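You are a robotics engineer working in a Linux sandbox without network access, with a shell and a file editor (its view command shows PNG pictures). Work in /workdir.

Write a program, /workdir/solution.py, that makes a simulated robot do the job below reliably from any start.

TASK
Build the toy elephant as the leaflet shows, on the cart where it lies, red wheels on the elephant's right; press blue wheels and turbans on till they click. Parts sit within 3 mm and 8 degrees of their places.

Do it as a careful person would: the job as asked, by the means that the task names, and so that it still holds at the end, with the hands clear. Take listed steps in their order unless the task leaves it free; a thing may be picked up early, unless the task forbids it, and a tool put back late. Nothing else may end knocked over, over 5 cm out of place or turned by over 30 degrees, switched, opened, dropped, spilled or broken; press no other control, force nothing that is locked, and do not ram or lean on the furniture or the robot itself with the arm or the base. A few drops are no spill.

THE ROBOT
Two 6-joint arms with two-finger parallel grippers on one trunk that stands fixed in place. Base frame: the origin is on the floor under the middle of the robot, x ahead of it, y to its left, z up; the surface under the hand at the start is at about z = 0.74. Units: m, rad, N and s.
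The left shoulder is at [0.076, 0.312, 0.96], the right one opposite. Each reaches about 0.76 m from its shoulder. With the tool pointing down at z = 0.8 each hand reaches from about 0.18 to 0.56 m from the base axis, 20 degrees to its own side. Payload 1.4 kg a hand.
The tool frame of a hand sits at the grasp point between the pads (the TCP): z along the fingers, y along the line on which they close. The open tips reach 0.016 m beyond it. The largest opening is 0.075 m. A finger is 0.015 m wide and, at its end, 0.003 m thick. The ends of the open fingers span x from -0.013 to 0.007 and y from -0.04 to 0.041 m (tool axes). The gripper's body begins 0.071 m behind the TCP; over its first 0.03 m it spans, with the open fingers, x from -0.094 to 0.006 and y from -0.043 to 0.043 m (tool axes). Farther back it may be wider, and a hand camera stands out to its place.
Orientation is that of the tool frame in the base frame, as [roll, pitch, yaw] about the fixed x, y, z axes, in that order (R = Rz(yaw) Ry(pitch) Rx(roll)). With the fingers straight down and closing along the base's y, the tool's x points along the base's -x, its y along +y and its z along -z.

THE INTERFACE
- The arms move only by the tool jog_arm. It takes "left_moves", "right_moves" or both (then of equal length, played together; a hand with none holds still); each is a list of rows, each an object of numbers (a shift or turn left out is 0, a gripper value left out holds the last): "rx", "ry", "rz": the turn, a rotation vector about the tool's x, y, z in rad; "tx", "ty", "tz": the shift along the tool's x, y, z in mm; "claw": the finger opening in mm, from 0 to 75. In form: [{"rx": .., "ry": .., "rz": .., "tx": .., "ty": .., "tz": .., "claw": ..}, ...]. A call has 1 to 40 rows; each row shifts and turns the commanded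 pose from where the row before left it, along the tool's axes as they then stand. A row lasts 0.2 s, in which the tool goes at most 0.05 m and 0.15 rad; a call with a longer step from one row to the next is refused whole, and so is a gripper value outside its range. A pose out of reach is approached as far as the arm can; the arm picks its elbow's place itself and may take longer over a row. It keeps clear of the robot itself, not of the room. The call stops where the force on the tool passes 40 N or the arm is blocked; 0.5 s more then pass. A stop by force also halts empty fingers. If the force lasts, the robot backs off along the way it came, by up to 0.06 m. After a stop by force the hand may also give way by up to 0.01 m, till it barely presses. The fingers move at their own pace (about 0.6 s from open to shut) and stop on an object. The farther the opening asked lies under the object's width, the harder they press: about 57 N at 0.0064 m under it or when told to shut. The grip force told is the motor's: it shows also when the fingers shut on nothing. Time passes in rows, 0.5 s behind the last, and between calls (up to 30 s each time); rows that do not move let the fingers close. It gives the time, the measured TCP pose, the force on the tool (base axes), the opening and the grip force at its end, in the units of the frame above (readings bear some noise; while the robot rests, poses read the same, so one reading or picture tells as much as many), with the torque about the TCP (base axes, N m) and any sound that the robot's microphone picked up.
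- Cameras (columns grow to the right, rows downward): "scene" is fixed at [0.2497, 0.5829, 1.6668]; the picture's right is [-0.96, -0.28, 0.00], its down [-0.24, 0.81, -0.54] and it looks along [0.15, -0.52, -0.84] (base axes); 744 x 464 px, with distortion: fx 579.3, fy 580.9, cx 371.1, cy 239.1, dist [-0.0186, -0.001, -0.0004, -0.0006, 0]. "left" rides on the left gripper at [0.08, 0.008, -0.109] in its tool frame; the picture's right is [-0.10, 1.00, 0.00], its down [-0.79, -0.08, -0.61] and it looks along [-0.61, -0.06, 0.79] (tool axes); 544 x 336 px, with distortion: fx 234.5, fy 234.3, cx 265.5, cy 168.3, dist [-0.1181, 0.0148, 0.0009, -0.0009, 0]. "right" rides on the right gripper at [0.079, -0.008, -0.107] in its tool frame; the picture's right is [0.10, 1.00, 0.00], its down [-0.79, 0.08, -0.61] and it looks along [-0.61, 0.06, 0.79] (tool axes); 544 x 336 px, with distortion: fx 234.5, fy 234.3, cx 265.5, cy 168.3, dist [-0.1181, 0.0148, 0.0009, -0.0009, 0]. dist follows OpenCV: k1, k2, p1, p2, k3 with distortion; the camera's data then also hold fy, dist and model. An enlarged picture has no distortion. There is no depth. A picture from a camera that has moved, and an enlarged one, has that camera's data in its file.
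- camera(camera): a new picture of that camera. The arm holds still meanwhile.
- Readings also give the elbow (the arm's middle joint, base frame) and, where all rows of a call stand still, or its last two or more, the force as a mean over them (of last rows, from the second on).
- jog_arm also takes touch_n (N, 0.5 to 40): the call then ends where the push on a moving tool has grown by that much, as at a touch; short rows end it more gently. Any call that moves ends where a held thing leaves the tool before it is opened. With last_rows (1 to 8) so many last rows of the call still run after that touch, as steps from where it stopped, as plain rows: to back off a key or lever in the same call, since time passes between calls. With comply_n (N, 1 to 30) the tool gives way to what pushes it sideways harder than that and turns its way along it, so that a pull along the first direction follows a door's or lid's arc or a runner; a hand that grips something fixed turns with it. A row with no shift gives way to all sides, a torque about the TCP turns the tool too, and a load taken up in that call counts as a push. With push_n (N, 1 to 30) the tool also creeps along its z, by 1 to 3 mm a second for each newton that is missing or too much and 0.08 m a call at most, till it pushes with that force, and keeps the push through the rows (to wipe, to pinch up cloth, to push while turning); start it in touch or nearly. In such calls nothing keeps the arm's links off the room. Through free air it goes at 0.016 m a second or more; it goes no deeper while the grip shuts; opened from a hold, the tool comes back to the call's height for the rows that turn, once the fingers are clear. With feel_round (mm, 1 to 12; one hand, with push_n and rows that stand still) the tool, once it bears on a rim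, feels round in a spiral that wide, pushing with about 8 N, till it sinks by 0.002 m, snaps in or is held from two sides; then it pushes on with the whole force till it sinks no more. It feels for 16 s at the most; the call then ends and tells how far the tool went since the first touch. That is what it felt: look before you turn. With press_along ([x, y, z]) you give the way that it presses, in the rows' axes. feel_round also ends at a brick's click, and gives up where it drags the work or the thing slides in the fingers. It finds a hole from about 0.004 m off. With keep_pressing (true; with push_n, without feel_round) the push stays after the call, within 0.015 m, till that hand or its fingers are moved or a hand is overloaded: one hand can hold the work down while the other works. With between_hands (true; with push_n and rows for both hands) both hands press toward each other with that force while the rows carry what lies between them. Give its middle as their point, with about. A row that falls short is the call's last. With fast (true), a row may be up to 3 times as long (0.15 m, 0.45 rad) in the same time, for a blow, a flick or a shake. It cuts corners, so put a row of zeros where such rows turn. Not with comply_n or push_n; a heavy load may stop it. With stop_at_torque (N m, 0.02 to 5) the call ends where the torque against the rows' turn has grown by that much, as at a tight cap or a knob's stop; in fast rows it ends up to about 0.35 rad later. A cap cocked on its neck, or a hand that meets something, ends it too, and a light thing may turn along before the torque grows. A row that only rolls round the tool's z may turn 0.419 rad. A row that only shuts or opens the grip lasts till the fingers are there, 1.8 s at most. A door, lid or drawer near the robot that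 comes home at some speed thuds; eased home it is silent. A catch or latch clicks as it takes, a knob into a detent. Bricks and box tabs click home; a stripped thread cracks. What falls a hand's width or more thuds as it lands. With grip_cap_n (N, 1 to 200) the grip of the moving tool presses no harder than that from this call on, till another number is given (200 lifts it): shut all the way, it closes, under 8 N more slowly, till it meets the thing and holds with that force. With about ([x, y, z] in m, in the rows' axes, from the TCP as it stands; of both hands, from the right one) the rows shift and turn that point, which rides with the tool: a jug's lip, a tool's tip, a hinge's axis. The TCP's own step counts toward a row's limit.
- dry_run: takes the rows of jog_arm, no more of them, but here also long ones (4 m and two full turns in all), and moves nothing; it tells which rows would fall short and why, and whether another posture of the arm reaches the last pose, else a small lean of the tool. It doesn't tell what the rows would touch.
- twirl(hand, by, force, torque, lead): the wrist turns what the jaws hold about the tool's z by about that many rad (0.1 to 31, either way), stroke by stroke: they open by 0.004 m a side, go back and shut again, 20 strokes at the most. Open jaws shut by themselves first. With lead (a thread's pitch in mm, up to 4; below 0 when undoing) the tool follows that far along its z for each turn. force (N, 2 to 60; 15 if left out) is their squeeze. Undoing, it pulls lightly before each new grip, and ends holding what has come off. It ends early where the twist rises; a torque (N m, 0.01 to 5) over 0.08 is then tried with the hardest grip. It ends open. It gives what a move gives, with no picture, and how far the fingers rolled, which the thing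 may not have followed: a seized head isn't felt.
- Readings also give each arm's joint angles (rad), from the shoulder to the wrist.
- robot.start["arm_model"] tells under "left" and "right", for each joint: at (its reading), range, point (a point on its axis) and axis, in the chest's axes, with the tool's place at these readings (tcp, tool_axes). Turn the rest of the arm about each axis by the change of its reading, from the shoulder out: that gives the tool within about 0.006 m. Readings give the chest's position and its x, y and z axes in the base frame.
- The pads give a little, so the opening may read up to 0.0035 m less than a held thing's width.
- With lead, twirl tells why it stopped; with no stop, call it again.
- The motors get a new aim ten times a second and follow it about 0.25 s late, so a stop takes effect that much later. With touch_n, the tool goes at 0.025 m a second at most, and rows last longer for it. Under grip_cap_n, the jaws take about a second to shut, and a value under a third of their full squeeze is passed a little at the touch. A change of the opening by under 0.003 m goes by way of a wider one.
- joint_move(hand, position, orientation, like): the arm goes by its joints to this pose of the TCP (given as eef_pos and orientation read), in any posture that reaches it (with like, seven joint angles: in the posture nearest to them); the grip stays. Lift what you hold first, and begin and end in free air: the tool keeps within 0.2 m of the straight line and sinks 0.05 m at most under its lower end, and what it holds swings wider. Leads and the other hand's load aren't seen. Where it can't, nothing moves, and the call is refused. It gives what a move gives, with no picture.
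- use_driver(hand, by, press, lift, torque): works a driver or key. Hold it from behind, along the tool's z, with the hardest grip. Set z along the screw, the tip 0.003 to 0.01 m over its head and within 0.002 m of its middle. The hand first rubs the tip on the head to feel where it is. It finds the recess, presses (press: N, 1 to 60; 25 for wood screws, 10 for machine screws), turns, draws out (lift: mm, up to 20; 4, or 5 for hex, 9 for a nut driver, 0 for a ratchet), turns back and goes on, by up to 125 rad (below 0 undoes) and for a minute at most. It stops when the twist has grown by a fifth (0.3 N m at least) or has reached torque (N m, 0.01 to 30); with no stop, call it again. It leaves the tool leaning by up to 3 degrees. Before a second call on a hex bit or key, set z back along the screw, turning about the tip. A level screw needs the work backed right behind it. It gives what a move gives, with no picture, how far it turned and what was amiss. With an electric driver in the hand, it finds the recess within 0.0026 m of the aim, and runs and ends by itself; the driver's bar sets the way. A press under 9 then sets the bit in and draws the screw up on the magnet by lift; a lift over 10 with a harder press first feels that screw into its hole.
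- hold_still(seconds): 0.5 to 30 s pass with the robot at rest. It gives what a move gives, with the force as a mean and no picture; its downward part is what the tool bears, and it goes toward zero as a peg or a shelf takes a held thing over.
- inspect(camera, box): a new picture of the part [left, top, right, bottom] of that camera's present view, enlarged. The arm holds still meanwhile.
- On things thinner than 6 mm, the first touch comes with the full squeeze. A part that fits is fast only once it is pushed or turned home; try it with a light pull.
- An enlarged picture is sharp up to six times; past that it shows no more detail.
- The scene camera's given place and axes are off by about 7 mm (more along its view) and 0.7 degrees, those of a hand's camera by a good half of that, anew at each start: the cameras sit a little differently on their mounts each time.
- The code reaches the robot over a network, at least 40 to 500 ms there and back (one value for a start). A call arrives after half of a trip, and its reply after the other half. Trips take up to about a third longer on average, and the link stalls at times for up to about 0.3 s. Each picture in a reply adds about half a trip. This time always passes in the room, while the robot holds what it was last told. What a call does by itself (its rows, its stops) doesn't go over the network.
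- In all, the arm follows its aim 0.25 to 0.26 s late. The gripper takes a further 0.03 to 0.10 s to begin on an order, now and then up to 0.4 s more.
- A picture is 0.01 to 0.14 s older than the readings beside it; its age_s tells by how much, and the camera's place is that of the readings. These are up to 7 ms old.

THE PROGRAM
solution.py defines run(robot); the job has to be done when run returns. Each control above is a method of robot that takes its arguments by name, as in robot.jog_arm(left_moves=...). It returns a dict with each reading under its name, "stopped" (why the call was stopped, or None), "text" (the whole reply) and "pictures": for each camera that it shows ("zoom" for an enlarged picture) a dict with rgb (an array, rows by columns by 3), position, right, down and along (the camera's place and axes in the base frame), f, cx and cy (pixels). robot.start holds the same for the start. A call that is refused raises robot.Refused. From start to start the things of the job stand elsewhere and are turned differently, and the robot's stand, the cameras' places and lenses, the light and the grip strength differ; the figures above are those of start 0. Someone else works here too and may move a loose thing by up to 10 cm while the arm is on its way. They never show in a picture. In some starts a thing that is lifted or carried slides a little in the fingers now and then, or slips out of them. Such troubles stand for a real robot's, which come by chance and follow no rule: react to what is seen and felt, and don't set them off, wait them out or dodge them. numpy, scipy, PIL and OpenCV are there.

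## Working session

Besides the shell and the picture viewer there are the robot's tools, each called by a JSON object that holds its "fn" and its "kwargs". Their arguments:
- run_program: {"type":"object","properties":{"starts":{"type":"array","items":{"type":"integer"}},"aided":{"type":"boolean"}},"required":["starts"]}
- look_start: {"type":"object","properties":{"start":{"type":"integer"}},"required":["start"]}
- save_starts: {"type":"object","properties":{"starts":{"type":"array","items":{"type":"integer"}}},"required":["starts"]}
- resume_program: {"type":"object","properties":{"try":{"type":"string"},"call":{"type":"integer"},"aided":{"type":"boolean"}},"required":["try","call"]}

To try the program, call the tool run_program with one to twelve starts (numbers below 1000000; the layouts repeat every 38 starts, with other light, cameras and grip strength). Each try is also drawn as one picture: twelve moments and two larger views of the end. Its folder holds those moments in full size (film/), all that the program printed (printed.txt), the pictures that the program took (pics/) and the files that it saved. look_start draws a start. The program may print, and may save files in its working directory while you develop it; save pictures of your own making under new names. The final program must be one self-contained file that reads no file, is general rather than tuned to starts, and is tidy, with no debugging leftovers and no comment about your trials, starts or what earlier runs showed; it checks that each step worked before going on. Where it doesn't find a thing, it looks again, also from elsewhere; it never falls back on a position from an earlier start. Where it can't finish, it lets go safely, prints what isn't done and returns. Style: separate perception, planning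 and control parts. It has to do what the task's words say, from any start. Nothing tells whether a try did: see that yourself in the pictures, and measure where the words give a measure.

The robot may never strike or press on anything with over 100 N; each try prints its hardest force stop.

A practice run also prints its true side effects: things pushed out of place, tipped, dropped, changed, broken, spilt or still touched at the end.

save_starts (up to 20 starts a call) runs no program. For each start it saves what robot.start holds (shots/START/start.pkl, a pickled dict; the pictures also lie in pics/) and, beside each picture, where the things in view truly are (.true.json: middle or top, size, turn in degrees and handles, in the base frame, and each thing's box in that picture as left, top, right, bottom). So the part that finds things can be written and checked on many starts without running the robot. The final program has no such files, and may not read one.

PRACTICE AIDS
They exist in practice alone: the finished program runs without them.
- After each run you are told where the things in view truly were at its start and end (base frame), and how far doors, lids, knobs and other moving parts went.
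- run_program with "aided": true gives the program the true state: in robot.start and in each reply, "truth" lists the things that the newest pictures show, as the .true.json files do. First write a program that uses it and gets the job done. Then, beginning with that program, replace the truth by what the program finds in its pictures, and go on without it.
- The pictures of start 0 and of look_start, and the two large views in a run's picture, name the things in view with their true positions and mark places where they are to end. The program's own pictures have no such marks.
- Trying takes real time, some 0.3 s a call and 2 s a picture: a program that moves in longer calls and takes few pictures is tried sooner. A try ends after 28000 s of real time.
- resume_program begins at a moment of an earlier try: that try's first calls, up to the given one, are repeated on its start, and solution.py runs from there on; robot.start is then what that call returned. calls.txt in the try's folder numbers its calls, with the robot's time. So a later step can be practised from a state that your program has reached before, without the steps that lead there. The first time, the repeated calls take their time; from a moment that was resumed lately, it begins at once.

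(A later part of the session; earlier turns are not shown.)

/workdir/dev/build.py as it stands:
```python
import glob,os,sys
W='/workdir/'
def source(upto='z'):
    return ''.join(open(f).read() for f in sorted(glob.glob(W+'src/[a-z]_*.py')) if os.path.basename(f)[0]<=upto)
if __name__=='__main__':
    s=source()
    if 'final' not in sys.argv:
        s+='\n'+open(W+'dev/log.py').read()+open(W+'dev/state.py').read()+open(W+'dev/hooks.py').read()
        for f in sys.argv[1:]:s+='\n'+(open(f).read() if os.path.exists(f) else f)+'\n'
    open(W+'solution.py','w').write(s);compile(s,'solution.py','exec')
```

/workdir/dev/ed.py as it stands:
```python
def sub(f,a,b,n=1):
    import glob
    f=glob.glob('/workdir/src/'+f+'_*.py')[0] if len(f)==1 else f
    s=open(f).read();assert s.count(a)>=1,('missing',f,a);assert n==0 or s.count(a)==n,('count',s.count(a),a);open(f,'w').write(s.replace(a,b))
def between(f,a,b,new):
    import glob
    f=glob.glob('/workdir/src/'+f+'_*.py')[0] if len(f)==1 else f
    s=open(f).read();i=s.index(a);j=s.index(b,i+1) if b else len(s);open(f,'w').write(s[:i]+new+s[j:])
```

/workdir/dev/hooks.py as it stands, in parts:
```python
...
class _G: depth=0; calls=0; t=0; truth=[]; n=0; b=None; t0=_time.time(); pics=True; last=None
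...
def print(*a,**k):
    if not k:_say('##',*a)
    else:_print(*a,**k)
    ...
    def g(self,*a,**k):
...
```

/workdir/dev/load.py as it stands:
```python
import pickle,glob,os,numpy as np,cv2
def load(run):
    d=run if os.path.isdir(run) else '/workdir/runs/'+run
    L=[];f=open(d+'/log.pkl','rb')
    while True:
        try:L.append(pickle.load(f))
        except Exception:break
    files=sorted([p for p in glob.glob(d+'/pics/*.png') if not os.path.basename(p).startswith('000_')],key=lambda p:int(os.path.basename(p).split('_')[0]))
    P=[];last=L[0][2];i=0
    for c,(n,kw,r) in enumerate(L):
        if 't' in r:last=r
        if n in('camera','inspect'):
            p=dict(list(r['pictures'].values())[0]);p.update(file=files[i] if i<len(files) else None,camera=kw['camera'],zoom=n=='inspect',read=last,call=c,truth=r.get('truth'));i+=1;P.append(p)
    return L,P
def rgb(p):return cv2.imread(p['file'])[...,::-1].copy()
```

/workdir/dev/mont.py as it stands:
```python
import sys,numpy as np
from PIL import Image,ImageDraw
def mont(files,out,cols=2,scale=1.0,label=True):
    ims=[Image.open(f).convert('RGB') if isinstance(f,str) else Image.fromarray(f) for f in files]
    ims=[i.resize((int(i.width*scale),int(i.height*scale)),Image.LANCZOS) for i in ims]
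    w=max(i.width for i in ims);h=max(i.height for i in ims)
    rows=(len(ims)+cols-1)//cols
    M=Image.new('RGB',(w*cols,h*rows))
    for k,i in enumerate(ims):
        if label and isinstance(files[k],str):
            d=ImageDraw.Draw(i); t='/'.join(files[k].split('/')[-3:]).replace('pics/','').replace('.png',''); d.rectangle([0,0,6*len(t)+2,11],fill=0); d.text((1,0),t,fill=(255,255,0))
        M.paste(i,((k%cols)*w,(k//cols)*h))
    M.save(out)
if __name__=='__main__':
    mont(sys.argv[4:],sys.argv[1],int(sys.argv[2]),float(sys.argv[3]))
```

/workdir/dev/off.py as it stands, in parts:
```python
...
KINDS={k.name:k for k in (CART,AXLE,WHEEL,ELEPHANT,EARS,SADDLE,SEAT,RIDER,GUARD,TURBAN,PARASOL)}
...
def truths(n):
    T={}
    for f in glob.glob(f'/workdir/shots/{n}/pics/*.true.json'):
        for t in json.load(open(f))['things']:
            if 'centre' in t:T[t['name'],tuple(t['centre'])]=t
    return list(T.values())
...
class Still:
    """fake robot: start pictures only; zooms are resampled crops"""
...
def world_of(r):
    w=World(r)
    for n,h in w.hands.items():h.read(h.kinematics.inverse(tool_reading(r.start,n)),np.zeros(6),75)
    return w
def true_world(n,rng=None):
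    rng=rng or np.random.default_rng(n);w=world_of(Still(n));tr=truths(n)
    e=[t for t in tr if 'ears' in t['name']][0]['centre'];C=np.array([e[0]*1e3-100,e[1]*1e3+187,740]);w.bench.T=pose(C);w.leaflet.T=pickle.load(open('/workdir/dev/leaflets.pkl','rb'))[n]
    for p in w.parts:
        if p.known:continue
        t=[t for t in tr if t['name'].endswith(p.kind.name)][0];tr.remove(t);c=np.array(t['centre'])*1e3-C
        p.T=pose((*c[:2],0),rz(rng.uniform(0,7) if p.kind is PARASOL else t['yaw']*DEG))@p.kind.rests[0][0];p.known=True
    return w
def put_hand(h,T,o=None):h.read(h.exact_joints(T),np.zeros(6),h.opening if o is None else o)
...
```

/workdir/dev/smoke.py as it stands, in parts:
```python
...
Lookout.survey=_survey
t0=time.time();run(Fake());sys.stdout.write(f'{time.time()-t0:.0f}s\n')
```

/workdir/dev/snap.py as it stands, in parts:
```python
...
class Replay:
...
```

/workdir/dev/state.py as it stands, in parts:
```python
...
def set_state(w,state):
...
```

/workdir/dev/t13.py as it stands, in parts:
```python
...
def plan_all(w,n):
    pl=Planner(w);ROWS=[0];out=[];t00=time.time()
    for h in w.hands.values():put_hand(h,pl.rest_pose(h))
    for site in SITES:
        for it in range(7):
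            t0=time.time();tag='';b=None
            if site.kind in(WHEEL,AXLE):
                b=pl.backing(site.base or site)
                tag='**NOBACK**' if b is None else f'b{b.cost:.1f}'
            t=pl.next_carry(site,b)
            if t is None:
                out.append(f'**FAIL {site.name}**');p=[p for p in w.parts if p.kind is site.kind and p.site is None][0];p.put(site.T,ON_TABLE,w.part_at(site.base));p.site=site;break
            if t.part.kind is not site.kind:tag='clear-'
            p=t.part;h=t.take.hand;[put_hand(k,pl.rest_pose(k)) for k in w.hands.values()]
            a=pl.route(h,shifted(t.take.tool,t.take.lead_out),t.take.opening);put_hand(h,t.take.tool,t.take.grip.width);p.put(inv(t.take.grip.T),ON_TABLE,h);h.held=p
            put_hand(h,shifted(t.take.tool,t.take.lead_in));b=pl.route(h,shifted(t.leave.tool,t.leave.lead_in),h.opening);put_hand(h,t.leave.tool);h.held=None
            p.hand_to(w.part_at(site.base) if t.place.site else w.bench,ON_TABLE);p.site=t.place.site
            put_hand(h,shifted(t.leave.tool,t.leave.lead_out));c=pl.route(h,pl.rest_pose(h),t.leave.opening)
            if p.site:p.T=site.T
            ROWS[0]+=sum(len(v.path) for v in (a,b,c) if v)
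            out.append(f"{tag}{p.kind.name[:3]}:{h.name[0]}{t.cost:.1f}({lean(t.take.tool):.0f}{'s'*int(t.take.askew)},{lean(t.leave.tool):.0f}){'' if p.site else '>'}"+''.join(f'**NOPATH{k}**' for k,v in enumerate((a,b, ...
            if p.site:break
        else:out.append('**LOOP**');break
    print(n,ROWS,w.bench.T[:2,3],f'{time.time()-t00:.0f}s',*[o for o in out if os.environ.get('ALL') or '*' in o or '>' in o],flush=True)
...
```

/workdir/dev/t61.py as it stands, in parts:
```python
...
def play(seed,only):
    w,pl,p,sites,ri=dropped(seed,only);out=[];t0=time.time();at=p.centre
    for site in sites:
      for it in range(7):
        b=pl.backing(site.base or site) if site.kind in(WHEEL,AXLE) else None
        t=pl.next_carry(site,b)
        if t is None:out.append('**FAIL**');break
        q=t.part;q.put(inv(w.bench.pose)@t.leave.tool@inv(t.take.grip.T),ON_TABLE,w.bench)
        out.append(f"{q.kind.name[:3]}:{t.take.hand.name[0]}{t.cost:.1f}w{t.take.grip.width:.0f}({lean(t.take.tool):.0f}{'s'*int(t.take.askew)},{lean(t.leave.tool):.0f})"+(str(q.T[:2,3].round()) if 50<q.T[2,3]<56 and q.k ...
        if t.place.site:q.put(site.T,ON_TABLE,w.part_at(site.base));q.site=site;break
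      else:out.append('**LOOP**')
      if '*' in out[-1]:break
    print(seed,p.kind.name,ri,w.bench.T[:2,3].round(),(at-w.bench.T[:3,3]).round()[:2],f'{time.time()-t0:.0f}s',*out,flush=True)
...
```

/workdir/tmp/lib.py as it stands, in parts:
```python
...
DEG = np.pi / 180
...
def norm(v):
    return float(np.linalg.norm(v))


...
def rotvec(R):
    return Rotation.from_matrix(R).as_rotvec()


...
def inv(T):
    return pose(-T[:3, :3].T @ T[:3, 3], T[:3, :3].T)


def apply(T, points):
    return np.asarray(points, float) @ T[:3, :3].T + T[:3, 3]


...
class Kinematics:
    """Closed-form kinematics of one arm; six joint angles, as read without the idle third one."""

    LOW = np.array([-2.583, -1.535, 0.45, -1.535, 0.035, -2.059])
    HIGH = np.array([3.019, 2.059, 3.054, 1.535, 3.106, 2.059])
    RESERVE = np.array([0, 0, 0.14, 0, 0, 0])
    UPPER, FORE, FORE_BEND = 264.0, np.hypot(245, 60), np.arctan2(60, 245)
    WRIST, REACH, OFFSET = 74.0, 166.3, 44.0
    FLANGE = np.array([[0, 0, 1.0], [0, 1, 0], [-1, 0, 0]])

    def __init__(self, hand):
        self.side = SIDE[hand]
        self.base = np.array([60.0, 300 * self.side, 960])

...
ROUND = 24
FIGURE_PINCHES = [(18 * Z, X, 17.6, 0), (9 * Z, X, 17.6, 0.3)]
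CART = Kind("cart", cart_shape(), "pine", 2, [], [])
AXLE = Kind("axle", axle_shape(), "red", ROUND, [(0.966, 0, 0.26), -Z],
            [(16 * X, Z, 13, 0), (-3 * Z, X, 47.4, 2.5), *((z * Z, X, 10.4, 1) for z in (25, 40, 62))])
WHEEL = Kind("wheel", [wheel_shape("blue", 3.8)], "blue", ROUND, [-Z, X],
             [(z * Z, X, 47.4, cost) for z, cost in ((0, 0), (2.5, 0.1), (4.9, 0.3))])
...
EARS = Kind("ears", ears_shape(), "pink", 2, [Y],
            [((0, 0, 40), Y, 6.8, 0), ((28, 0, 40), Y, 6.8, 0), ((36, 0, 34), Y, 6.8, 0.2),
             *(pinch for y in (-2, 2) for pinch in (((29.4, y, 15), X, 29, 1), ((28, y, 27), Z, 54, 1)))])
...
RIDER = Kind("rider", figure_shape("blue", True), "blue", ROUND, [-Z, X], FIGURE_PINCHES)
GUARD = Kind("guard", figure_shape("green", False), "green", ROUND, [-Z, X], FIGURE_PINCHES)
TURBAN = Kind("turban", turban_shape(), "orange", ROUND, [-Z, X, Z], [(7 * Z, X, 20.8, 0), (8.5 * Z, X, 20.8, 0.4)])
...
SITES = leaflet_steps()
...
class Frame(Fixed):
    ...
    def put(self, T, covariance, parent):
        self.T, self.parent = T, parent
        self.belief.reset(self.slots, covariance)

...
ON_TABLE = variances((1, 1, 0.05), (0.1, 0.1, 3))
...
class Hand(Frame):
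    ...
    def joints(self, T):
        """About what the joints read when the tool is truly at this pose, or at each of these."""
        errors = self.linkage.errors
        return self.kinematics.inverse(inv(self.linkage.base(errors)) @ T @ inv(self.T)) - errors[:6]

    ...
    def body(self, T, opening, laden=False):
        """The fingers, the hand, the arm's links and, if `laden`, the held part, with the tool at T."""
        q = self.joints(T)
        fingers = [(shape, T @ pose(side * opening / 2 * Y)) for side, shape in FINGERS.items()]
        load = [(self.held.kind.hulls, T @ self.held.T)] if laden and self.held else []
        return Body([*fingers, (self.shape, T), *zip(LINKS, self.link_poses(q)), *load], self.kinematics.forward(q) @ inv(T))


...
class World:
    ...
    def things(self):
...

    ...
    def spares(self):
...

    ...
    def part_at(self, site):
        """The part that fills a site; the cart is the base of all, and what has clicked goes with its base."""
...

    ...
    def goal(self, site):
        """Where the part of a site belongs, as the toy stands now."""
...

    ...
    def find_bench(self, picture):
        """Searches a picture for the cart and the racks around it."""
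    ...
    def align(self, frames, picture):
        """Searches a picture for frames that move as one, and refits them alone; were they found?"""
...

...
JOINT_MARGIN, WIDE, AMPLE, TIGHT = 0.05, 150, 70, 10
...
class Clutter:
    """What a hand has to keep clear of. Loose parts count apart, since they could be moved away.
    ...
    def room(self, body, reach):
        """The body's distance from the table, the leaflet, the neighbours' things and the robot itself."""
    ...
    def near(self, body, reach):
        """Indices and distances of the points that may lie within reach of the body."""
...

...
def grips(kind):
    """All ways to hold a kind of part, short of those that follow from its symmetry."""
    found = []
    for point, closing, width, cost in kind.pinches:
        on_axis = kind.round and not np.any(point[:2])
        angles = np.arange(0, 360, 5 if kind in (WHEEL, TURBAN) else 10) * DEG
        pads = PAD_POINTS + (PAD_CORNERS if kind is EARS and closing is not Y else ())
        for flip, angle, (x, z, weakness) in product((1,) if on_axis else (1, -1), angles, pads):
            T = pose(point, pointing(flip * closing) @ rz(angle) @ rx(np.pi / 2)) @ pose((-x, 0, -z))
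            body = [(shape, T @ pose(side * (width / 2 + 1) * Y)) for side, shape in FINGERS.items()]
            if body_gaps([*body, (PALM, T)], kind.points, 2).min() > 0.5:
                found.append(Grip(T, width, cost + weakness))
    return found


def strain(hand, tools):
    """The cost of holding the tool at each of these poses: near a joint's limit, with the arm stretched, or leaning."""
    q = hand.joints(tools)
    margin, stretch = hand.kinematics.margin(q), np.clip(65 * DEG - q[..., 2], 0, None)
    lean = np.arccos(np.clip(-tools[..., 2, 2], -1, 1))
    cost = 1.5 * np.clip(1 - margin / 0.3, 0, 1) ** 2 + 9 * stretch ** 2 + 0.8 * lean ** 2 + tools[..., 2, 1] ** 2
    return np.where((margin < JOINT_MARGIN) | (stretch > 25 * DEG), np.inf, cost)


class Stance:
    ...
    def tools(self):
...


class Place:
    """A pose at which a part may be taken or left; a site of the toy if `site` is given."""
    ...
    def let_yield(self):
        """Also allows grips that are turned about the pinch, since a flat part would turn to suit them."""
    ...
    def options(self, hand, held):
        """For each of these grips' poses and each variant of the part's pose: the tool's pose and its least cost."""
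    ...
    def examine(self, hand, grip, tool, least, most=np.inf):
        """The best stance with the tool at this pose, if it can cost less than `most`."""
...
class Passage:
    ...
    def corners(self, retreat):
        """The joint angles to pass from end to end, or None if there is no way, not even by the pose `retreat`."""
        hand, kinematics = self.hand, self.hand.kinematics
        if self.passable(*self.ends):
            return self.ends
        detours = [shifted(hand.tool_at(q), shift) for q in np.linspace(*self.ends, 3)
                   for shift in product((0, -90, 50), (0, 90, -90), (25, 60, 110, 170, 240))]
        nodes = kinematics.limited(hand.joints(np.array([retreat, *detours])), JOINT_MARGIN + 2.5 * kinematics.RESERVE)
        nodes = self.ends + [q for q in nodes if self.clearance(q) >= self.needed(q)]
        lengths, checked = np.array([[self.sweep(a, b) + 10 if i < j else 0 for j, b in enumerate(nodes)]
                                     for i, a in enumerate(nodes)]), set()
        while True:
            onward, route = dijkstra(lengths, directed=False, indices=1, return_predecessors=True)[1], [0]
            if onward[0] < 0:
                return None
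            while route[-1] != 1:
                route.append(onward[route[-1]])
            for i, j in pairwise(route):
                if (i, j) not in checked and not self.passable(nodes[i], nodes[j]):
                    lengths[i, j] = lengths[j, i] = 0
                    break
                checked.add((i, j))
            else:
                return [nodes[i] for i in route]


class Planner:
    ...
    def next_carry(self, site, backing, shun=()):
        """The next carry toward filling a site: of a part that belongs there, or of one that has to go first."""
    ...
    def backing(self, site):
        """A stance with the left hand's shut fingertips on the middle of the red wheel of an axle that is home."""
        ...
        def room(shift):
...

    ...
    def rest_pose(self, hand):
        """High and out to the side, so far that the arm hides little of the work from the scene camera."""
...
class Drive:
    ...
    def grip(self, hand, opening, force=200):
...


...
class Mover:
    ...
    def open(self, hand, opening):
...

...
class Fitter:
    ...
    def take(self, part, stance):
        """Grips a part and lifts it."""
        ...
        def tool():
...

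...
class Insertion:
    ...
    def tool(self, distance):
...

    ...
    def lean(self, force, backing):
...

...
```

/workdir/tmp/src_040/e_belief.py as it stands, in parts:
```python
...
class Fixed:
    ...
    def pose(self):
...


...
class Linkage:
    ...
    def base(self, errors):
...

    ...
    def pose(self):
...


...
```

{"fn": "save_starts", "kwargs": {"starts": [20,21,22,23,24,25,26,27,28,29,30,31,32,33,34,35,36,37]}}

```text
shots/20: start.pkl, pics/000_scene.true.json, pics/000_right.true.json, pics/000_left.true.json
shots/21: start.pkl, pics/000_scene.true.json, pics/000_right.true.json, pics/000_left.true.json
shots/22: start.pkl, pics/000_scene.true.json, pics/000_right.true.json, pics/000_left.true.json
shots/23: start.pkl, pics/000_scene.true.json, pics/000_right.true.json, pics/000_left.true.json
shots/24: start.pkl, pics/000_scene.true.json, pics/000_right.true.json, pics/000_left.true.json
shots/25: start.pkl, pics/000_scene.true.json, pics/000_right.true.json, pics/000_left.true.json
shots/26: start.pkl, pics/000_scene.true.json, pics/000_right.true.json, pics/000_left.true.json
shots/27: start.pkl, pics/000_scene.true.json, pics/000_right.true.json, pics/000_left.true.json
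shots/28: start.pkl, pics/000_scene.true.json, pics/000_right.true.json, pics/000_left.true.json
shots/29: start.pkl, pics/000_scene.true.json, pics/000_right.true.json, pics/000_left.true.json
shots/30: start.pkl, pics/000_scene.true.json, pics/000_right.true.json, pics/000_left.true.json
shots/31: start.pkl, pics/000_scene.true.json, pics/000_right.true.json, pics/000_left.true.json
shots/32: start.pkl, pics/000_scene.true.json, pics/000_right.true.json, pics/000_left.true.json
shots/33: start.pkl, pics/000_scene.true.json, pics/000_right.true.json, pics/000_left.true.json
shots/34: start.pkl, pics/000_scene.true.json, pics/000_right.true.json, pics/000_left.true.json
shots/35: start.pkl, pics/000_scene.true.json, pics/000_right.true.json, pics/000_left.true.json
shots/36: start.pkl, pics/000_scene.true.json, pics/000_right.true.json, pics/000_left.true.json
shots/37: start.pkl, pics/000_scene.true.json, pics/000_right.true.json, pics/000_left.true.json
```

```bash
cd /workdir && cat dev/leaf.py | cut -c1-220
```

```text
import json,glob,numpy as np,cv2
d='runs/004_start6/pics/'
S=json.load(open(d+'000_scene.json'))
# corners in scene px
src=np.array([[1351-1264,435-394],[1556-1264,392-394],[1574-1264,517-394],[1399-1264,561-394]])/0.85
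n=np.c_[(src[:,0]-S['cx'])/S['f'],(src[:,1]-S['cy'])/S['f']].astype(np.float32)
W,H=1800,1270
Hm=cv2.getPerspectiveTransform(n,np.float32([[0,0],[W,0],[W,H],[0,H]]))
out=np.zeros((H,W,3),np.uint8)
for f in sorted(glob.glob(d+'*zoom.png')):
    j=json.load(open(f.replace('png','json')));im=cv2.imread(f)
    K=np.array([[j['f'],0,j['cx']],[0,j['f'],j['cy']],[0,0,1]])
    M=Hm@np.linalg.inv(K)
    w=cv2.warpPerspective(im,M,(W,H),flags=cv2.INTER_CUBIC);m=cv2.warpPerspective(np.ones(im.shape[:2],np.uint8),M,(W,H),flags=cv2.INTER_NEAREST)
    m=cv2.erode(m,np.ones((7,7)))
    out[m>0]=w[m>0]
cv2.imwrite('tmp/leaflet.png',out)
print(j,im.shape)
```

```bash
cd /workdir; grep -l leaflets.pkl dev/*.py; cat > dev/t90.py <<'EOF'
from off import *
L=pickle.load(open('/workdir/dev/leaflets.pkl','rb'));print(type(L))
L=dict(enumerate(L)) if isinstance(L,list) else L
for n in range(38):
    tr=truths(n)
    lf=[t for f in glob.glob(f'/workdir/shots/{n}/pics/*.true.json') for t in json.load(open(f))['things'] if 'leaf' in t['name']]
    e=[t for t in tr if 'ears' in t['name']][0]['centre'];C=np.array([e[0]*1e3-100,e[1]*1e3+187])
    far=sorted([(round(min(norm(np.array(t['centre'][:2])*1e3-(60,300*s)) for s in(1,-1))),t['name'].split()[-1],(np.array(t['centre'][:2])*1e3).round().astype(int).tolist()) for t in tr if t['name'].split()[-1] in KINDS],reverse=True)[:3]
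    if n not in L:
        w=world_of(Still(n));ok=w.find_bench(w.scene.first);pl=w.align([w.leaflet],w.scene.first);L[n]=w.leaflet.T;print('   ',ok,pl,end='')
    print(n,C.round(),len([t for t in tr if t['name'].split()[-1] in KINDS]),L[n][:2,3].round(),*far)
pickle.dump(L,open('/workdir/dev/leaflets.pkl','wb'))
EOF
cp dev/leaflets.pkl tmp/leaflets_old.pkl; cd dev && python t90.py
```

```text
dev/off.py
dev/smoke.py
dev/t28.py
dev/t30.py
dev/t31.py
<class 'dict'>
0 [433.  80.] 15 [220. -61.] (602, 'turban', [599, -33]) (579, 'rider', [598, -87]) (518, 'parasol', [494, -17])
1 [483. 130.] 15 [233.  51.] (653, 'rider', [678, 88]) (577, 'ears', [583, -57]) (569, 'parasol', [616, -180])
2 [433.  80.] 16 [202.  93.] (654, 'guard', [702, -174]) (576, 'rider', [608, -122]) (573, 'turban', [628, -225])
3 [433.  80.] 16 [222. -54.] (609, 'guard', [598, -15]) (519, 'elephant', [579, 307]) (511, 'ears', [533, -107])
4 [533. 130.] 16 [235. -45.] (651, 'rider', [652, 28]) (650, 'saddle', [706, 375]) (622, 'ears', [633, -57])
5 [433.  30.] 16 [222.  27.] (568, 'rider', [579, -69]) (530, 'turban', [506, -13]) (517, 'parasol', [577, -286])
6 [433.  80.] 15 [251.  15.] (609, 'rider', [636, 103]) (583, 'turban', [614, -117]) (542, 'seat', [599, 240])
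7 [483. -20.] 16 [233. -22.] (608, 'elephant', [663, 221]) (542, 'turban', [560, -90]) (531, 'ears', [583, -207])
8 [383. 130.] 16 [ 216. -117.] (549, 'turban', [556, -65]) (488, 'ears', [483, -57]) (486, 'elephant', [537, 394])
9 [383.  80.] 16 [223. -64.] (557, 'rider', [539, 16]) (476, 'saddle', [514, 158]) (465, 'ears', [483, -107])
10 [383. 180.] 16 [242.  36.] (557, 'parasol', [561, 56]) (529, 'guard', [535, -68]) (515, 'ears', [483, -7])
11 [433.  80.] 15 [229. -30.] (599, 'turban', [656, -237]) (586, 'rider', [624, -140]) (531, 'elephant', [587, 361])
12 [433.  30.] 16 [203. -60.] (574, 'turban', [592, -84]) (500, 'saddle', [523, 111]) (494, 'ears', [533, -157])
13 [483.  80.] 15 [183. -10.] (569, 'saddle', [616, 419]) (557, 'ears', [583, -107]) (535, 'turban', [593, -252])
14 [533.  80.] 15 [178. -32.] (605, 'ears', [633, -107]) (603, 'guard', [593, 19]) (581, 'elephant', [633, 398])
15 [433. 180.] 15 [225.   1.] (607, 'rider', [631, -95]) (556, 'ears', [533, -7]) (554, 'saddle', [566, 525])
16 [383. 130.] 16 [204.  90.] (488, 'ears', [483, -57]) (474, 'elephant', [510, 448]) (470, 'seat', [522, 216])
17 [533.  80.] 15 [228. -20.] (711, 'parasol', [761, -182]) (605, 'ears', [633, -107]) (596, 'elephant', [656, 309])
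18 [433. -20.] 16 [185. -36.] (638, 'turban', [697, -335]) (587, 'elephant', [642, 224]) (482, 'ears', [533, -207])
19 [433.  80.] 16 [229. -33.] (598, 'guard', [650, -203]) (549, 'rider', [570, -96]) (522, 'elephant', [578, 238])
    True True20 [433. -20.] 16 [217.  42.] (606, 'parasol', [666, -300]) (489, 'rider', [517, -126]) (482, 'ears', [533, -207])
    True True21 [483. 180.] 15 [234.  49.] (599, 'ears', [583, -7]) (592, 'seat', [635, 442]) (561, 'elephant', [621, 311])
    True True22 [383.  30.] 16 [209. -57.] (506, 'rider', [488, -31]) (447, 'ears', [483, -157]) (438, 'parasol', [498, -305])
    True True23 [533. 130.] 15 [ 174. -135.] (642, 'saddle', [698, 373]) (622, 'ears', [633, -57]) (572, 'guard', [562, -26])
    True True24 [533.  80.] 15 [224.  45.] (669, 'turban', [688, -68]) (652, 'parasol', [705, -204]) (605, 'ears', [633, -107])
    True True25 [533. 130.] 16 [186. 116.] (698, 'guard', [729, -102]) (622, 'ears', [633, -57]) (589, 'elephant', [649, 309])
    True True26 [433. 130.] 15 [206. -79.] (559, 'seat', [614, 372]) (532, 'ears', [533, -57]) (508, 'parasol', [557, -193])
    True True27 [483. -20.] 15 [167.  21.] (588, 'guard', [647, -261]) (560, 'guard', [619, -337]) (533, 'rider', [565, -128])
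    True True28 [433.  80.] 16 [224. -24.] (587, 'guard', [611, -98]) (557, 'parasol', [531, -2]) (511, 'ears', [533, -107])
    True True29 [483. 180.] 15 [239.  39.] (630, 'parasol', [655, -94]) (613, 'saddle', [648, 472]) (599, 'ears', [583, -7])
    True True30 [533.  30.] 16 [220. -76.] (640, 'guard', [655, -64]) (615, 'elephant', [667, 200]) (591, 'ears', [633, -157])
    True True31 [533.  30.] 15 [218.  18.] (681, 'guard', [689, -39]) (591, 'ears', [633, -157]) (558, 'elephant', [618, 282])
    True True32 [583. -20.] 15 [186. -84.] (630, 'ears', [683, -207]) (619, 'elephant', [677, 253]) (579, 'guard', [613, -128])
    True True33 [433.  80.] 16 [234. -70.] (620, 'guard', [626, -47]) (592, 'seat', [642, 406]) (552, 'turban', [585, -130])
    True True34 [483.  30.] 16 [177. -69.] (543, 'turban', [546, -57]) (542, 'ears', [583, -157]) (540, 'saddle', [589, 194])
    True True35 [533. 130.] 15 [215. -63.] (692, 'rider', [703, -45]) (622, 'ears', [633, -57]) (592, 'rider', [605, 69])
    True True36 [533. 180.] 15 [200.  44.] (660, 'turban', [679, 71]) (644, 'ears', [633, -7]) (597, 'rider', [643, -173])
    True True37 [433. 130.] 16 [231.  22.] (582, 'guard', [604, -93]) (532, 'ears', [533, -57]) (443, 'saddle', [482, 435])
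```

```bash
cd /workdir && sed -n '/^class Linkage/,/^class Fit/p' src/e_belief.py | head -60; cat > dev/t91.py <<'EOF'
from snap import *
E=[]
r=Replay('041_start37')
for d in sorted(glob.glob('/workdir/runs/03[79]_*')+glob.glob('/workdir/runs/04*')):
    fs=sorted(glob.glob(d+'/snap/a*'));s=pickle.load(gzip.open(fs[-1]));set_state(r.w,s['world']);w=r.w
    n=int(d.split('start')[1])%38;e=[t for t in truths(n) if 'ears' in t['name']][0]['centre'];C=pose([e[0]*1e3-100,e[1]*1e3+187,740])
    G=C@inv(w.bench.pose);row=[]
    for h in w.hands.values():
        B=G@h.linkage.base(h.linkage.errors);row.append((B,h.linkage.errors.copy()))
    E.append(row)
    if '041' in d:print(d[-12:],*[(apply(B,h.kinematics.base)-h.kinematics.base).round(0) for (B,_),h in zip(row,w.hands.values())],*[(e[:6]/DEG).round(1) for _,e in row])
A=np.array([[np.r_[apply(B,h.kinematics.base)-h.kinematics.base,rotvec(B[:3,:3])/DEG,e[:6]/DEG] for (B,e),h in zip(row,w.hands.values())] for row in E]).reshape(-1,12)
print(A.std(0),A.min(0),A.max(0),sep='\n')
pickle.dump(E,open('/workdir/dev/armerr.pkl','wb'))
EOF
cd dev && python t91.py
```

```text
class Linkage:
    """The end of an arm: where its joints are read to be, corrected by the errors being estimated.

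    These are, six numbers each: the joints' offsets, the pose of the arm's base, the joints' give under load,
    their warp, which changes from one posture to another, and their play, which changes with every move.
    """

    LIKELY = np.r_[np.zeros(9), np.array([0, -0.85, 0, 0, 0.04, 0.03, 0.3, 0.4, 0]) * DEG, np.zeros(12)]
    SPREAD = np.r_[np.array([0.6, 0.6, 0.7, 2.3, 1.6, 2.5]) * DEG, 9, 3, 3,
                   np.array([0.25, 0.35, 0.1, 0, 0.02, 0.08, 0.15, 0.2, 0,
                             0.02, 0.03, 0.04, 0.1, 0.1, 0.1, 0.06, 0.03, 0.04, 0.07, 0.07, 0.07]) * DEG]
    WARP, PLAY = np.arange(18, 24), np.arange(24, 30)
    BACKLASH = np.array([0.11, 0.02, 0, 0.02, 0.03, 0.04]) * DEG
    DROOP = np.array([0, 0, 0, 0.08, 0.1, 0]) * DEG

    def __init__(self, belief, kinematics):
        self.belief, self.kinematics = belief, kinematics
        self.errors, self.slots = self.LIKELY.copy(), belief.enrol(self, np.diag(self.SPREAD ** 2))
        self.q, self.load, self.slack, self.memo = np.zeros(6), np.zeros(6), np.zeros(6), None

    def read(self, q, sense):
        """Takes new joint readings; `sense` tells which way each joint last turned."""
        change = np.abs(q - self.q).max() / DEG
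        self.fade(self.WARP, np.exp(-(change / 25) ** 2))
        self.fade(self.PLAY, np.exp(-change))
        self.q, self.load, self.slack, self.memo = q, self.kinematics.gravity(q), -self.BACKLASH * sense, None

    def fade(self, which, kept):
        slots, P = self.slots.start + which, self.belief.P
        self.errors[which] *= kept
        P[slots] *= kept
        P[:, slots] *= kept
        P[slots, slots] += (1 - kept ** 2) * self.SPREAD[which] ** 2

    def loosen(self):
        """Allows for an unusual warp in the present posture."""
        slots = self.slots.start + self.WARP
        self.belief.P[slots, slots] += 6 * self.SPREAD[self.WARP] ** 2

    def base(self, errors):
        return shifted(turn(errors[9:12], self.kinematics.base), errors[6:9])

    def bend(self, errors, load):
        return errors[:6] + errors[12:18] * load + errors[self.WARP] + errors[self.PLAY] + self.DROOP * np.tanh(load / 0.05)

    def evaluate(self, errors):
        if self.memo is None or not np.array_equal(self.memo[0], errors):
            q, base = self.q + self.slack + self.bend(errors, self.load), self.base(errors)
            T, J = base @ self.kinematics.forward(q), both_turned(base[:3, :3]) @ self.kinematics.jacobian(q)
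            self.memo = errors.copy(), T, np.hstack([J, carry(T[:3, 3] - self.kinematics.base), J * self.load, J, J])
        return self.memo[1:]

    def locate(self, x):
        J = np.zeros((6, len(x)))
        T, J[:, self.slots] = self.evaluate(self.errors + x[self.slots])
        return T, J

    def accept(self, x):
        self.errors = self.errors + x[self.slots]

041_start285 [ 7.  1. -2.] [-12.   1.   0.] [-0.4  0.3 -0.1  1.9  0.1  1.8] [ 0.5  0.2  0.5 -3.1 -0.4 -2.3]
041_start304 [-14.  -0.   2.] [ 8. -1. -3.] [ 0.   0.2  0.3 -3.7  1.1  1.5] [-0.5  0.3 -0.3  2.4 -2.  -2.2]
041_start305 [11.  2. -3.] [-9.  2. -0.] [-0.3  1.  -0.   2.7 -1.   0.2] [ 0.7  0.6 -0.4 -1.9  1.9  1.5]
041_start306 [17. -1. -3.] [ 3.  1. -2.] [ 0.   0.3 -0.2  4.1  1.1 -1. ] [ 0.2  0.6  0.1  0.7 -0.1 -1.4]
041_start307 [-8. -0.  1.] [-11.  -2.   1.] [-0.4  0.4  0.4 -2.2  0.3  0.2] [ 0.2  0.6 -0.1 -2.6 -1.1 -1.5]
041_start311 [ 7. -1. -1.] [13.  2. -4.] [ 0.  -0.1  0.6  1.2  1.8 -0.6] [ 0.4  0.7 -0.3  3.5  0.1 -1.8]
/041_start32 [-1. -0.  1.] [ 1.  2. -1.] [ 0.5  0.2  0.1 -0.4  1.7  2.5] [ 0.5  0.3 -0.1  0.3  2.1 -0.4]
/041_start33 [ 6.  5. -0.] [10. -2. -3.] [-0.2 -0.   0.3  1.1 -2.4  4.2] [-0.5  0.3 -0.2  2.5 -0.6  0.9]
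/041_start34 [-5. -1. -0.] [ 9.  1. -0.] [ 0.   0.1  0.1 -1.2 -0.2 -2.7] [-0.6  0.8  0.4  1.7 -1.2 -2.7]
/041_start35 [-0.  4. -1.] [ 5.  1. -2.] [ 0.1  0.1  0.1 -0.1 -1.3  2.9] [-0.2  0.9 -0.1  1.3  0.2 -4.4]
/041_start36 [ 0.  5. -1.] [ 6.  0. -2.] [-0.3  0.1  0.3 -0.1 -1.6  4.4] [-0.1  0.1  0.3  1.2  0.  -0.7]
/041_start37 [27.  8. -4.] [-6. -4. -2.] [0.2 0.2 0.4 6.4 0.2 5.3] [ 0.3  0.1  0.2 -1.5 -0.4  5. ]
[10.06  2.17  1.67  0.11  0.28  0.32  0.4   0.27  0.33  2.45  1.2   2.19]
[-19.21  -5.08  -5.36  -0.23  -1.7   -0.68  -1.18  -0.34  -0.65  -4.6   -3.68  -4.41]
[27.04  7.81  2.21  0.4  -0.35  0.6   0.76  1.17  0.78  6.4   2.14  5.33]
```

```bash
cd /workdir && cat > dev/t92.py <<'EOF'
from t13 import *
ERR=pickle.load(open('/workdir/dev/armerr.pkl','rb'))
def with_errors(w,mode,rng=None):
    for k,h in enumerate(w.hands.values()):
        rows=sorted((r[k] for r in ERR),key=lambda r:apply(r[0],h.kinematics.base)[0])
        B,e=rows[{'short':0,'long':-2,'mid':len(rows)//2}.get(mode) if mode!='rand' else rng.integers(len(rows))]
        e=e.copy();e[18:]=0;e[6:9]=apply(B,h.kinematics.base)-h.kinematics.base;e[9:12]=rotvec(B[:3,:3]);h.linkage.errors=e;h.linkage.memo=None
    return w
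if __name__=='__main__':
    for n in map(int,sys.argv[2:]):plan_all(with_errors(true_world(n%38,np.random.default_rng(n)),sys.argv[1],np.random.default_rng(n)),n)
EOF
cd dev && (python t92.py short 20 21 22 23 24 25 26 27 28 > ../tmp/p1.txt 2>&1 &) ; python t92.py short 29 30 31 32 33 34 35 36 37 > ../tmp/p2.txt 2>&1 ; cat ../tmp/p1.txt ../tmp/p2.txt | cut -c1-420
```

```text
Still running in the background as job /tmp/bash_jobs.1000/8ffc79271748 (pid 18172).
```

```bash
cd /workdir && cat tmp/p1.txt tmp/p2.txt | cut -c1-420; ps aux | grep t92 | head
```

```text
20 [1536] [433. -20.] 72s clear-ele:l0.3(-10,-10)> par:r6.9(34,-1)>
21 [2121] [483. 180.] 105s clear-ele:l1.4(50,50)> b0.7whe:l32.6(0,0)>[8s] clear-rid:l0.4(30,30)>[9s] clear-tur:l1.2(0,0)>[10s] ele:r4.1(-10,-10)> clear-par:r0.1(15,9)>
22 [2030] [383.  30.] 117s clear-tur:l1.5(-5,-5)>[5s] clear-sad:l0.0(10,10)> clear-rid:r0.7(30,30)> sea:l4.9(-10,-10)> par:r6.9(1,1)>
23 [1921] [533. 130.] 62s clear-gua:l0.0(0,0)> clear-ele:l3.4(-30s,-30)> clear-tur:l1.2(0,0)> clear-gua:r0.8(40,40)>[6s] sad:l6.9(50,50)>
24 [1755] [533.  80.] 59s clear-sea:l0.4(0,0)> par:r7.0(45,-1)> gua:r26.1(-40,50)>
25 [1480] [533. 130.] 53s clear-sad:l0.0(0,0)> **FAIL front guard**
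26 [1718] [433. 130.] 72s par:r7.1(21,21)>
29 [2009] [483. 180.] 70s clear-ele:l0.6(-20,-20)> b0.7whe:l25.6(0,0)> clear-gua:r0.0(0,0)> par:r7.5(49,56)>
30 [1905] [533.  30.] 72s clear-rid:r1.3(30,30)>[9s] clear-par:r0.2(-15,-9)>[5s] par:r6.0(-9,-9)> gua:r26.1(-40,50)>[5s]
31 [1845] [533.  30.] 60s clear-par:r0.4(29,29)> gua:r26.1(-40,50)> **FAIL front guard**
32 [1634] [583. -20.] 66s clear-rid:l0.2(20,20)> clear-gua:r0.8(40,40)>[7s] ele:l11.9(60,60)> ele:r4.4(20,20)> **FAIL ears** **FAIL rear rider** **FAIL rear guard**
33 [1451] [433.  80.] 51s par:r6.2(11,11)>
34 [1638] [483.  30.] 70s ele:l4.0(20,20)>
35 [1750] [533. 130.] 57s clear-ele:l1.0(40,40)> clear-rid:l2.9(50,50)> clear-par:r0.0(-1,-1)>[6s] **FAIL front rider**
36 [1861] [533. 180.] 75s clear-ele:l0.9(40,40)> clear-tur:l7.1(45,45)> b0.8whe:l28.9(25,25)>[6s] clear-gua:l0.4(30,30)>[7s] rid:r5.6(10,10)> rid:r6.0(40,40)> **FAIL front turban**
agent    18200  0.0  0.0   1368   368 ?        R    14:59   0:00 grep t92
```

```bash
cd /workdir && cat tmp/p1.txt tmp/p2.txt | grep -E "^(27|28|37)" | cut -c1-300; pkill -f t92.py; cat > tmp/e.py <<'EOF'
from ed import *
sub('a','RESERVE = np.array([0, 0, 0.14, 0, 0, 0])','RESERVE = np.array([0, 0, 0.09, 0, 0, 0])')
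sub('g','JOINT_MARGIN + 2.5 * kinematics.RESERVE','JOINT_MARGIN + 4 * kinematics.RESERVE')
sub('g','''    cost = 1.5 * np.clip(1 - margin / 0.3, 0, 1) ** 2 + 9 * stretch ** 2 + 0.8 * lean ** 2 + tools[..., 2, 1] ** 2
    return np.where((margin < JOINT_MARGIN) | (stretch > 25 * DEG), np.inf, cost)''','''    cost = 1.5 * np.clip(1 - margin / 0.3, 0, 1) ** 2 + 10 * stretch ** 2 + 0.8 * lean ** 2 + tools[..., 2, 1] ** 2
    return np.where(margin < JOINT_MARGIN, np.inf, cost + 40 * np.clip(stretch - 24 * DEG, 0, None))''')
sub('g','5 if kind in (WHEEL, TURBAN) else 10','5 if kind in (WHEEL, TURBAN, RIDER, GUARD) else 10')
sub('c','FIGURE_PINCHES = [(18 * Z, X, 17.6, 0), (9 * Z, X, 17.6, 0.3)]','FIGURE_PINCHES = [(18 * Z, X, 17.6, 0), (9 * Z, X, 17.6, 0.3), (35.7 * Z, X, 15.8, 2)]')
sub('c','''            [((0, 0, 40), Y, 6.8, 0), ((28, 0, 40), Y, 6.8, 0), ((36, 0, 34), Y, 6.8, 0.2),''','''            [((0, 0, 40), Y, 6.8, 0), ((28, 0, 40), Y, 6.8, 0), ((36, 0, 34), Y, 6.8, 0.2), ((0, 0, 38), Z, 23, 1),''')
EOF
PYTHONPATH=dev python tmp/e.py; grep -n "FIGURE_PINCHES =" dev/c_shapes.tpl | head -2; cat > dev/t93.py <<'EOF'
from t92 import *
def upto(n,mode,name):
    rng=np.random.default_rng(n);w=with_errors(true_world(n%38,rng),mode,rng);pl=Planner(w)
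    k=[s.name for s in SITES].index(name)
    for s in SITES[:k]:
        p=min((p for p in w.parts if p.kind is s.kind and p.site is None),key=lambda p:min(norm(p.centre-h.kinematics.base) for h in w.hands.values()));p.put(s.T,ON_TABLE,w.part_at(s.base));p.site=s
    for h in w.hands.values():put_hand(h,pl.rest_pose(h))
    return w,pl,SITES[k]
def fill(w,pl,site):
    out=[]
    for it in range(8):
        b=pl.backing(site.base or site) if site.kind in(WHEEL,AXLE) else None
        t=pl.next_carry(site,b)
        if t is None:return out+['**FAIL**']
        q=t.part;q.put(inv(w.bench.pose)@t.leave.tool@inv(t.take.grip.T),ON_TABLE,w.bench);h=t.take.hand
        out.append(f"{q.kind.name[:3]}:{h.name[0]}{t.cost:.1f}w{t.take.grip.width:.0f}({lean(t.take.tool):.0f}{'s'*int(t.take.askew)},{lean(t.leave.tool):.0f})e{h.joints(t.take.tool)[2]/DEG:.0f},{h.joints(t.leave.tool)[2]/DEG:.0f}"+('' if t.place.site else str(q.T[:3,3].round().astype(int).tolist()).replace(' ','')))
        if t.place.site:q.put(site.T,ON_TABLE,w.part_at(site.base));q.site=site;return out
    return out+['**LOOP**']
if __name__=='__main__':
    for a in sys.argv[1:]:
        n,mode,name=a.split(':');t0=time.time();out=fill(*upto(int(n),mode,name.replace('_',' ')));print(a,f'{time.time()-t0:.0f}s',*out,flush=True)
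EOF
cd dev && (timeout 200 python t93.py 25:short:front_guard 31:short:rear_guard 31:short:front_guard 35:short:front_rider 35:mid:front_rider 32:short:rear_rider 32:short:rear_guard > ../tmp/p1.txt 2>&1 &) ; timeout 200 python t93.py 32:short:ears 32:mid:ears 36:short:ears 29:short:rear_blue_wheel 36:short:rear_blue_wheel 24:short:front_turban 36:short:front_turban; cat ../tmp/p1.txt
```

```text
27 [1461] [483. -20.] 53s clear-ele:l0.2(20,20)> clear-tur:r1.2(0,0)>
37 [1497] [433. 130.] 73s
32:short:ears 24s gua:r0.7w18(35,35)e61,94[-156,-78,0] ear:r23.9w23(-78s,-90)e94,43[94,0,53] ear:l3.3w7(70,70)e71,71
32:mid:ears 21s gua:r0.5w18(30,30)e61,99[-156,-78,0] ear:r22.1w23(-78s,-90)e100,57[94,0,53] ear:l2.9w7(60,60)e67,70
36:short:ears 3s ear:r9.5w7(61s,60)e50,58
29:short:rear_blue_wheel 8s ele:l0.6w28(-20,-20)e56,133[-170,-43,0] whe:l25.7w47(15,15)e67,78[-156,-246,24] whe:r6.6w47(-10,-61)e83,73
36:short:rear_blue_wheel 2s ele:l1.0w28(40,40)e60,79[19,328,0] **FAIL**
24:short:front_turban 0s tur:r7.6w21(50,50)e40,68
36:short:front_turban 1s **FAIL**
25:short:front_guard 0s gua:r6.4w16(60,60)e42,80
31:short:rear_guard 2s gua:l5.3w16(60,60)e152,53
31:short:front_guard 0s gua:r5.2w16(60,60)e51,120
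35:short:front_rider 1s rid:r5.6w16(60,60)e48,71
35:mid:front_rider 0s rid:r4.3w16(55,55)e48,70
32:short:rear_rider 1s rid:r3.5w16(55,55)e70,68
32:short:rear_guard 10s gua:r29.9w18(55,-35)e90,69[-145,-83,9] gua:r7.3w16(-15,75)e77,40
```

```bash
cd /workdir && grep -E "next_carry ->| take |insert|##" runs/041_start36/trace.txt | cut -c1-130 | grep -E "wheel|turban|ears" ; cat > dev/t94.py <<'EOF'
from t93 import *
def why(pl,place,hand,top=14):
    ways=grips(place.kind);held=np.array([g.T for g in ways]);tools,costs=place.options(hand,held);cl=place.clutter
    print(hand.name,'finite',np.isfinite(costs).sum());rows=[]
    for k in np.argsort(costs.ravel())[:min(600,np.isfinite(costs).sum())]:
        i,j=np.unravel_index(k,costs.shape);T=tools[i,j];b=hand.body(T,ways[i].width+5);idx,g=cl.near(b,6);room=cl.room(b,6)
        m=g.min(initial=6);t=cl.things[cl.owners[idx[g.argmin()]]] if len(g) else None
        rows.append((min(m,room),f'c{costs[i,j]:.1f} w{ways[i].width} z{T[:3,2]} x{T[:3,0]} q{(hand.joints(T)/DEG).round()} gap{m:.1f} {t.kind.name if hasattr(t,"kind") else "holder"} room{room:.1f}',ways[i],T,costs[i,j]))
    for r in sorted(rows,key=lambda r:-r[0])[:top]:print(r[1],place.examine(hand,r[2],r[3],r[4]).cost)
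if __name__=='__main__':
    n,mode,name=sys.argv[1].split(':');w,pl,site=upto(int(n),mode,name.replace('_',' '))
    p=[p for p in w.spares() if p.kind is site.kind][0]
    for q in w.spares():q.known=q is p
    b=pl.backing(site.base) if site.kind is WHEEL else None
    if b:print('backing',b.cost,b.tool[:3,2],b.tool[:3,0])
    place=Place(p.kind,w.goal(site),Clutter(w,[p],b),site) if sys.argv[2]=='site' else Place(p.kind,p.pose,Clutter(w,[p])).let_yield()
    for h in w.hands.values():why(pl,place,h,8)
EOF
cd dev; python t94.py 36:short:rear_blue_wheel site;python t94.py 29:short:rear_blue_wheel site; python t94.py 36:short:front_turban here
```

```text
[102]  next_carry -> <turban 4.6 to [362.6 141.1 740.5]>
[102] take turban <left c2.7 z[0.48, 0.13, -0.87] x[-0.8 -0.2 -0.5] at[610.3 115.3 760. ] o31>
[181]  next_carry -> <wheel 1.9 to front blue wheel>
[181] take wheel <right c0.4 z[-0.0, 0.64, -0.77] x[ 0.  -0.8 -0.6] at[417.6  17.7 775.9] o65>
[206] insert <right c1.2 z[0.18, 0.65, -0.74] x[ 0.2 -0.8 -0.6] at[452.5 127.9 775.1] o65> front blue wheel <left c0.5 z[0.01, -0.
[222]  next_carry -> <wheel 29.6 to [390.4 -68.4 764.2]>
[222] take wheel <left c0.4 z[-0.0, -0.35, -0.94] x[ 0.   0.9 -0.3] at[497.5  29.8 774.4] o65>
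[289]  next_carry -> <wheel 6.5 to rear blue wheel>
[289] take wheel <right c0.0 z[-0.17, -0.0, -0.98] x[-1.   0.   0.2] at[395.4 -75.2 777.1] o65>
[311] insert <right c5.7 z[0.86, 0.17, -0.49] x[-0.1  1.   0.1] at[602.  133.5 773.6] o52> rear blue wheel <left c0.7 z[0.43, -0.5
[381]  next_carry -> <ears 6.5 to ears>
[381] take ears <right c4.6 z[0.17, 0.85, -0.49] x[ 0.  -0.5 -0.9] at[631.2 -56.6 784.7] o25 askew>
[417] insert <right c1.1 z[0.02, 0.93, -0.37] x[-0.  -0.4 -0.9] at[482.5 130.2 884.1] o25> ears
[662]  next_carry -> <turban 1.9 to rear turban>
[662] take turban <left c0.8 z[0.07, 0.25, -0.97] x[0.3 0.9 0.3] at[361.5 137.3 759.9] o39>
[681] insert <left c0.4 z[0.08, -0.26, -0.96] x[ 0.2 -0.9  0.3] at[512.3 180.5 952.4] o39> rear turban
[702]  next_carry -> <turban 3.8 to front turban>
[702] take turban <left c2.0 z[0.76, -0.0, -0.65] x[-0.6  0.  -0.8] at[668.3  68.5 757. ] o39>
[722] insert <left c0.7 z[0.67, 0.38, -0.64] x[-0.6 -0.3 -0.8] at[549.  171.6 950.2] o39> front turban
backing 0.8292855116345997 [ 0.6  -0.53 -0.6 ] [-0.71 -0.   -0.71]
left finite 0
right finite 340
c2.1 w47.4 z[ 0.45  0.77 -0.45] x[ 0.54 -0.64 -0.54] q[ 36.  79.  51.  -6.  73. -63.] gap3.2 holder room3.2 2.9121071314181988
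c3.1 w47.4 z[ 0.64  0.42 -0.64] x[-0.3   0.91  0.3 ] q[ 36.  80.  46.   8.  95. 114.] gap6.0 holder room2.1 4.393706306707925
c3.3 w47.4 z[ 0.64  0.42 -0.64] x[-0.3   0.91  0.3 ] q[ 36.  80.  45.   9.  95. 115.] gap5.1 cart room2.1 4.544736390543128
c3.5 w47.4 z[ 0.64  0.42 -0.64] x[-0.3   0.91  0.3 ] q[ 36.  81.  44.  10.  95. 115.] gap2.8 cart room2.1 6.216996994123874
c2.2 w47.4 z[ 0.45  0.77 -0.45] x[ 0.54 -0.64 -0.54] q[ 37.  79.  49.  -5.  73. -63.] gap1.5 holder room2.1 3.7664692219717533
c2.6 w47.4 z[ 0.85  0.17 -0.49] x[-0.15  0.98  0.09] q[ 42.  79.  55.  -6. 119. 112.] gap3.4 holder room1.2 5.734927609489632
c2.7 w47.4 z[ 0.85  0.17 -0.49] x[-0.15  0.98  0.09] q[ 42.  79.  54.  -5. 119. 112.] gap1.6 holder room1.2 5.812915189407875
c2.2 w47.4 z[ 0.45  0.77 -0.45] x[ 0.54 -0.64 -0.54] q[ 37.  79.  50.  -5.  73. -63.] gap1.1 holder room3.2 3.8107458183605627
backing 0.6557855776439377 [ 0.42 -0.53 -0.73] [-0.87 -0.   -0.5 ]
left finite 0
right finite 493
c1.2 w47.4 z[ 0.32  0.77 -0.56] x[ 0.38 -0.64 -0.66] q[ 38.  71.  58.   3.  69. -54.] gap3.5 holder room6.0 1.7889760866955307
c1.5 w47.4 z[ 0.45  0.77 -0.45] x[ 0.54 -0.64 -0.54] q[ 40.  68.  73. -18.  75. -61.] gap3.2 holder room3.2 2.299579937722235
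c1.2 w47.4 z[ 0.32  0.77 -0.56] x[ 0.38 -0.64 -0.66] q[ 38.  72.  57.   3.  69. -54.] gap1.7 holder room6.0 2.470979994732393
c1.5 w47.4 z[ 0.45  0.77 -0.45] x[ 0.54 -0.64 -0.54] q[ 40.  69.  72. -18.  75. -61.] gap1.5 holder room2.1 3.0122932712438946
c1.2 w47.4 z[ 0.32  0.77 -0.56] x[ 0.38 -0.64 -0.66] q[ 38.  71.  58.   3.  69. -54.] gap1.4 holder room6.0 2.7303534244555276
c2.6 w47.4 z[ 0.85  0.17 -0.49] x[-0.15  0.98  0.09] q[ 45.  70.  74. -15. 122. 114.] gap3.4 holder room1.2 5.710474374246181
c2.6 w47.4 z[ 0.85  0.17 -0.49] x[-0.15  0.98  0.09] q[ 45.  70.  73. -15. 122. 114.] gap1.6 holder room1.2 5.726832474929969
c1.5 w47.4 z[ 0.45  0.77 -0.45] x[ 0.54 -0.64 -0.54] q[ 40.  69.  72. -18.  75. -61.] gap1.1 holder room3.2 3.1098352939463476
left finite 6
c2.0 w20.8 z[ 0.76 -0.12 -0.64] x[-0.63  0.1  -0.77] q[ 22.  78.  45.  14. 101.   8.] gap0.3 holder room2.1 inf
c2.0 w20.8 z[ 0.76 -0.12 -0.64] x[-0.63  0.1  -0.77] q[ 22.  78.  44.  14. 101.   8.] gap-1.0 holder room0.6 inf
c1.7 w20.8 z[ 0.7  -0.31 -0.64] x[-0.59  0.26 -0.77] q[19. 77. 47. 12. 87. -4.] gap-16.3 holder room0.6 inf
c1.7 w20.8 z[ 0.7  -0.31 -0.64] x[-0.59  0.26 -0.77] q[19. 77. 47. 12. 87. -4.] gap-16.3 holder room2.1 inf
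c4.3 w20.8 z[ 0.6  -0.48 -0.64] x[-0.5   0.4  -0.77] q[ 17.  80.  39.  18.  74. -15.] gap-22.9 turban room0.6 inf
c4.3 w20.8 z[ 0.6  -0.48 -0.64] x[-0.5   0.4  -0.77] q[ 17.  80.  39.  18.  74. -15.] gap-22.9 turban room2.1 inf
right finite 0
```

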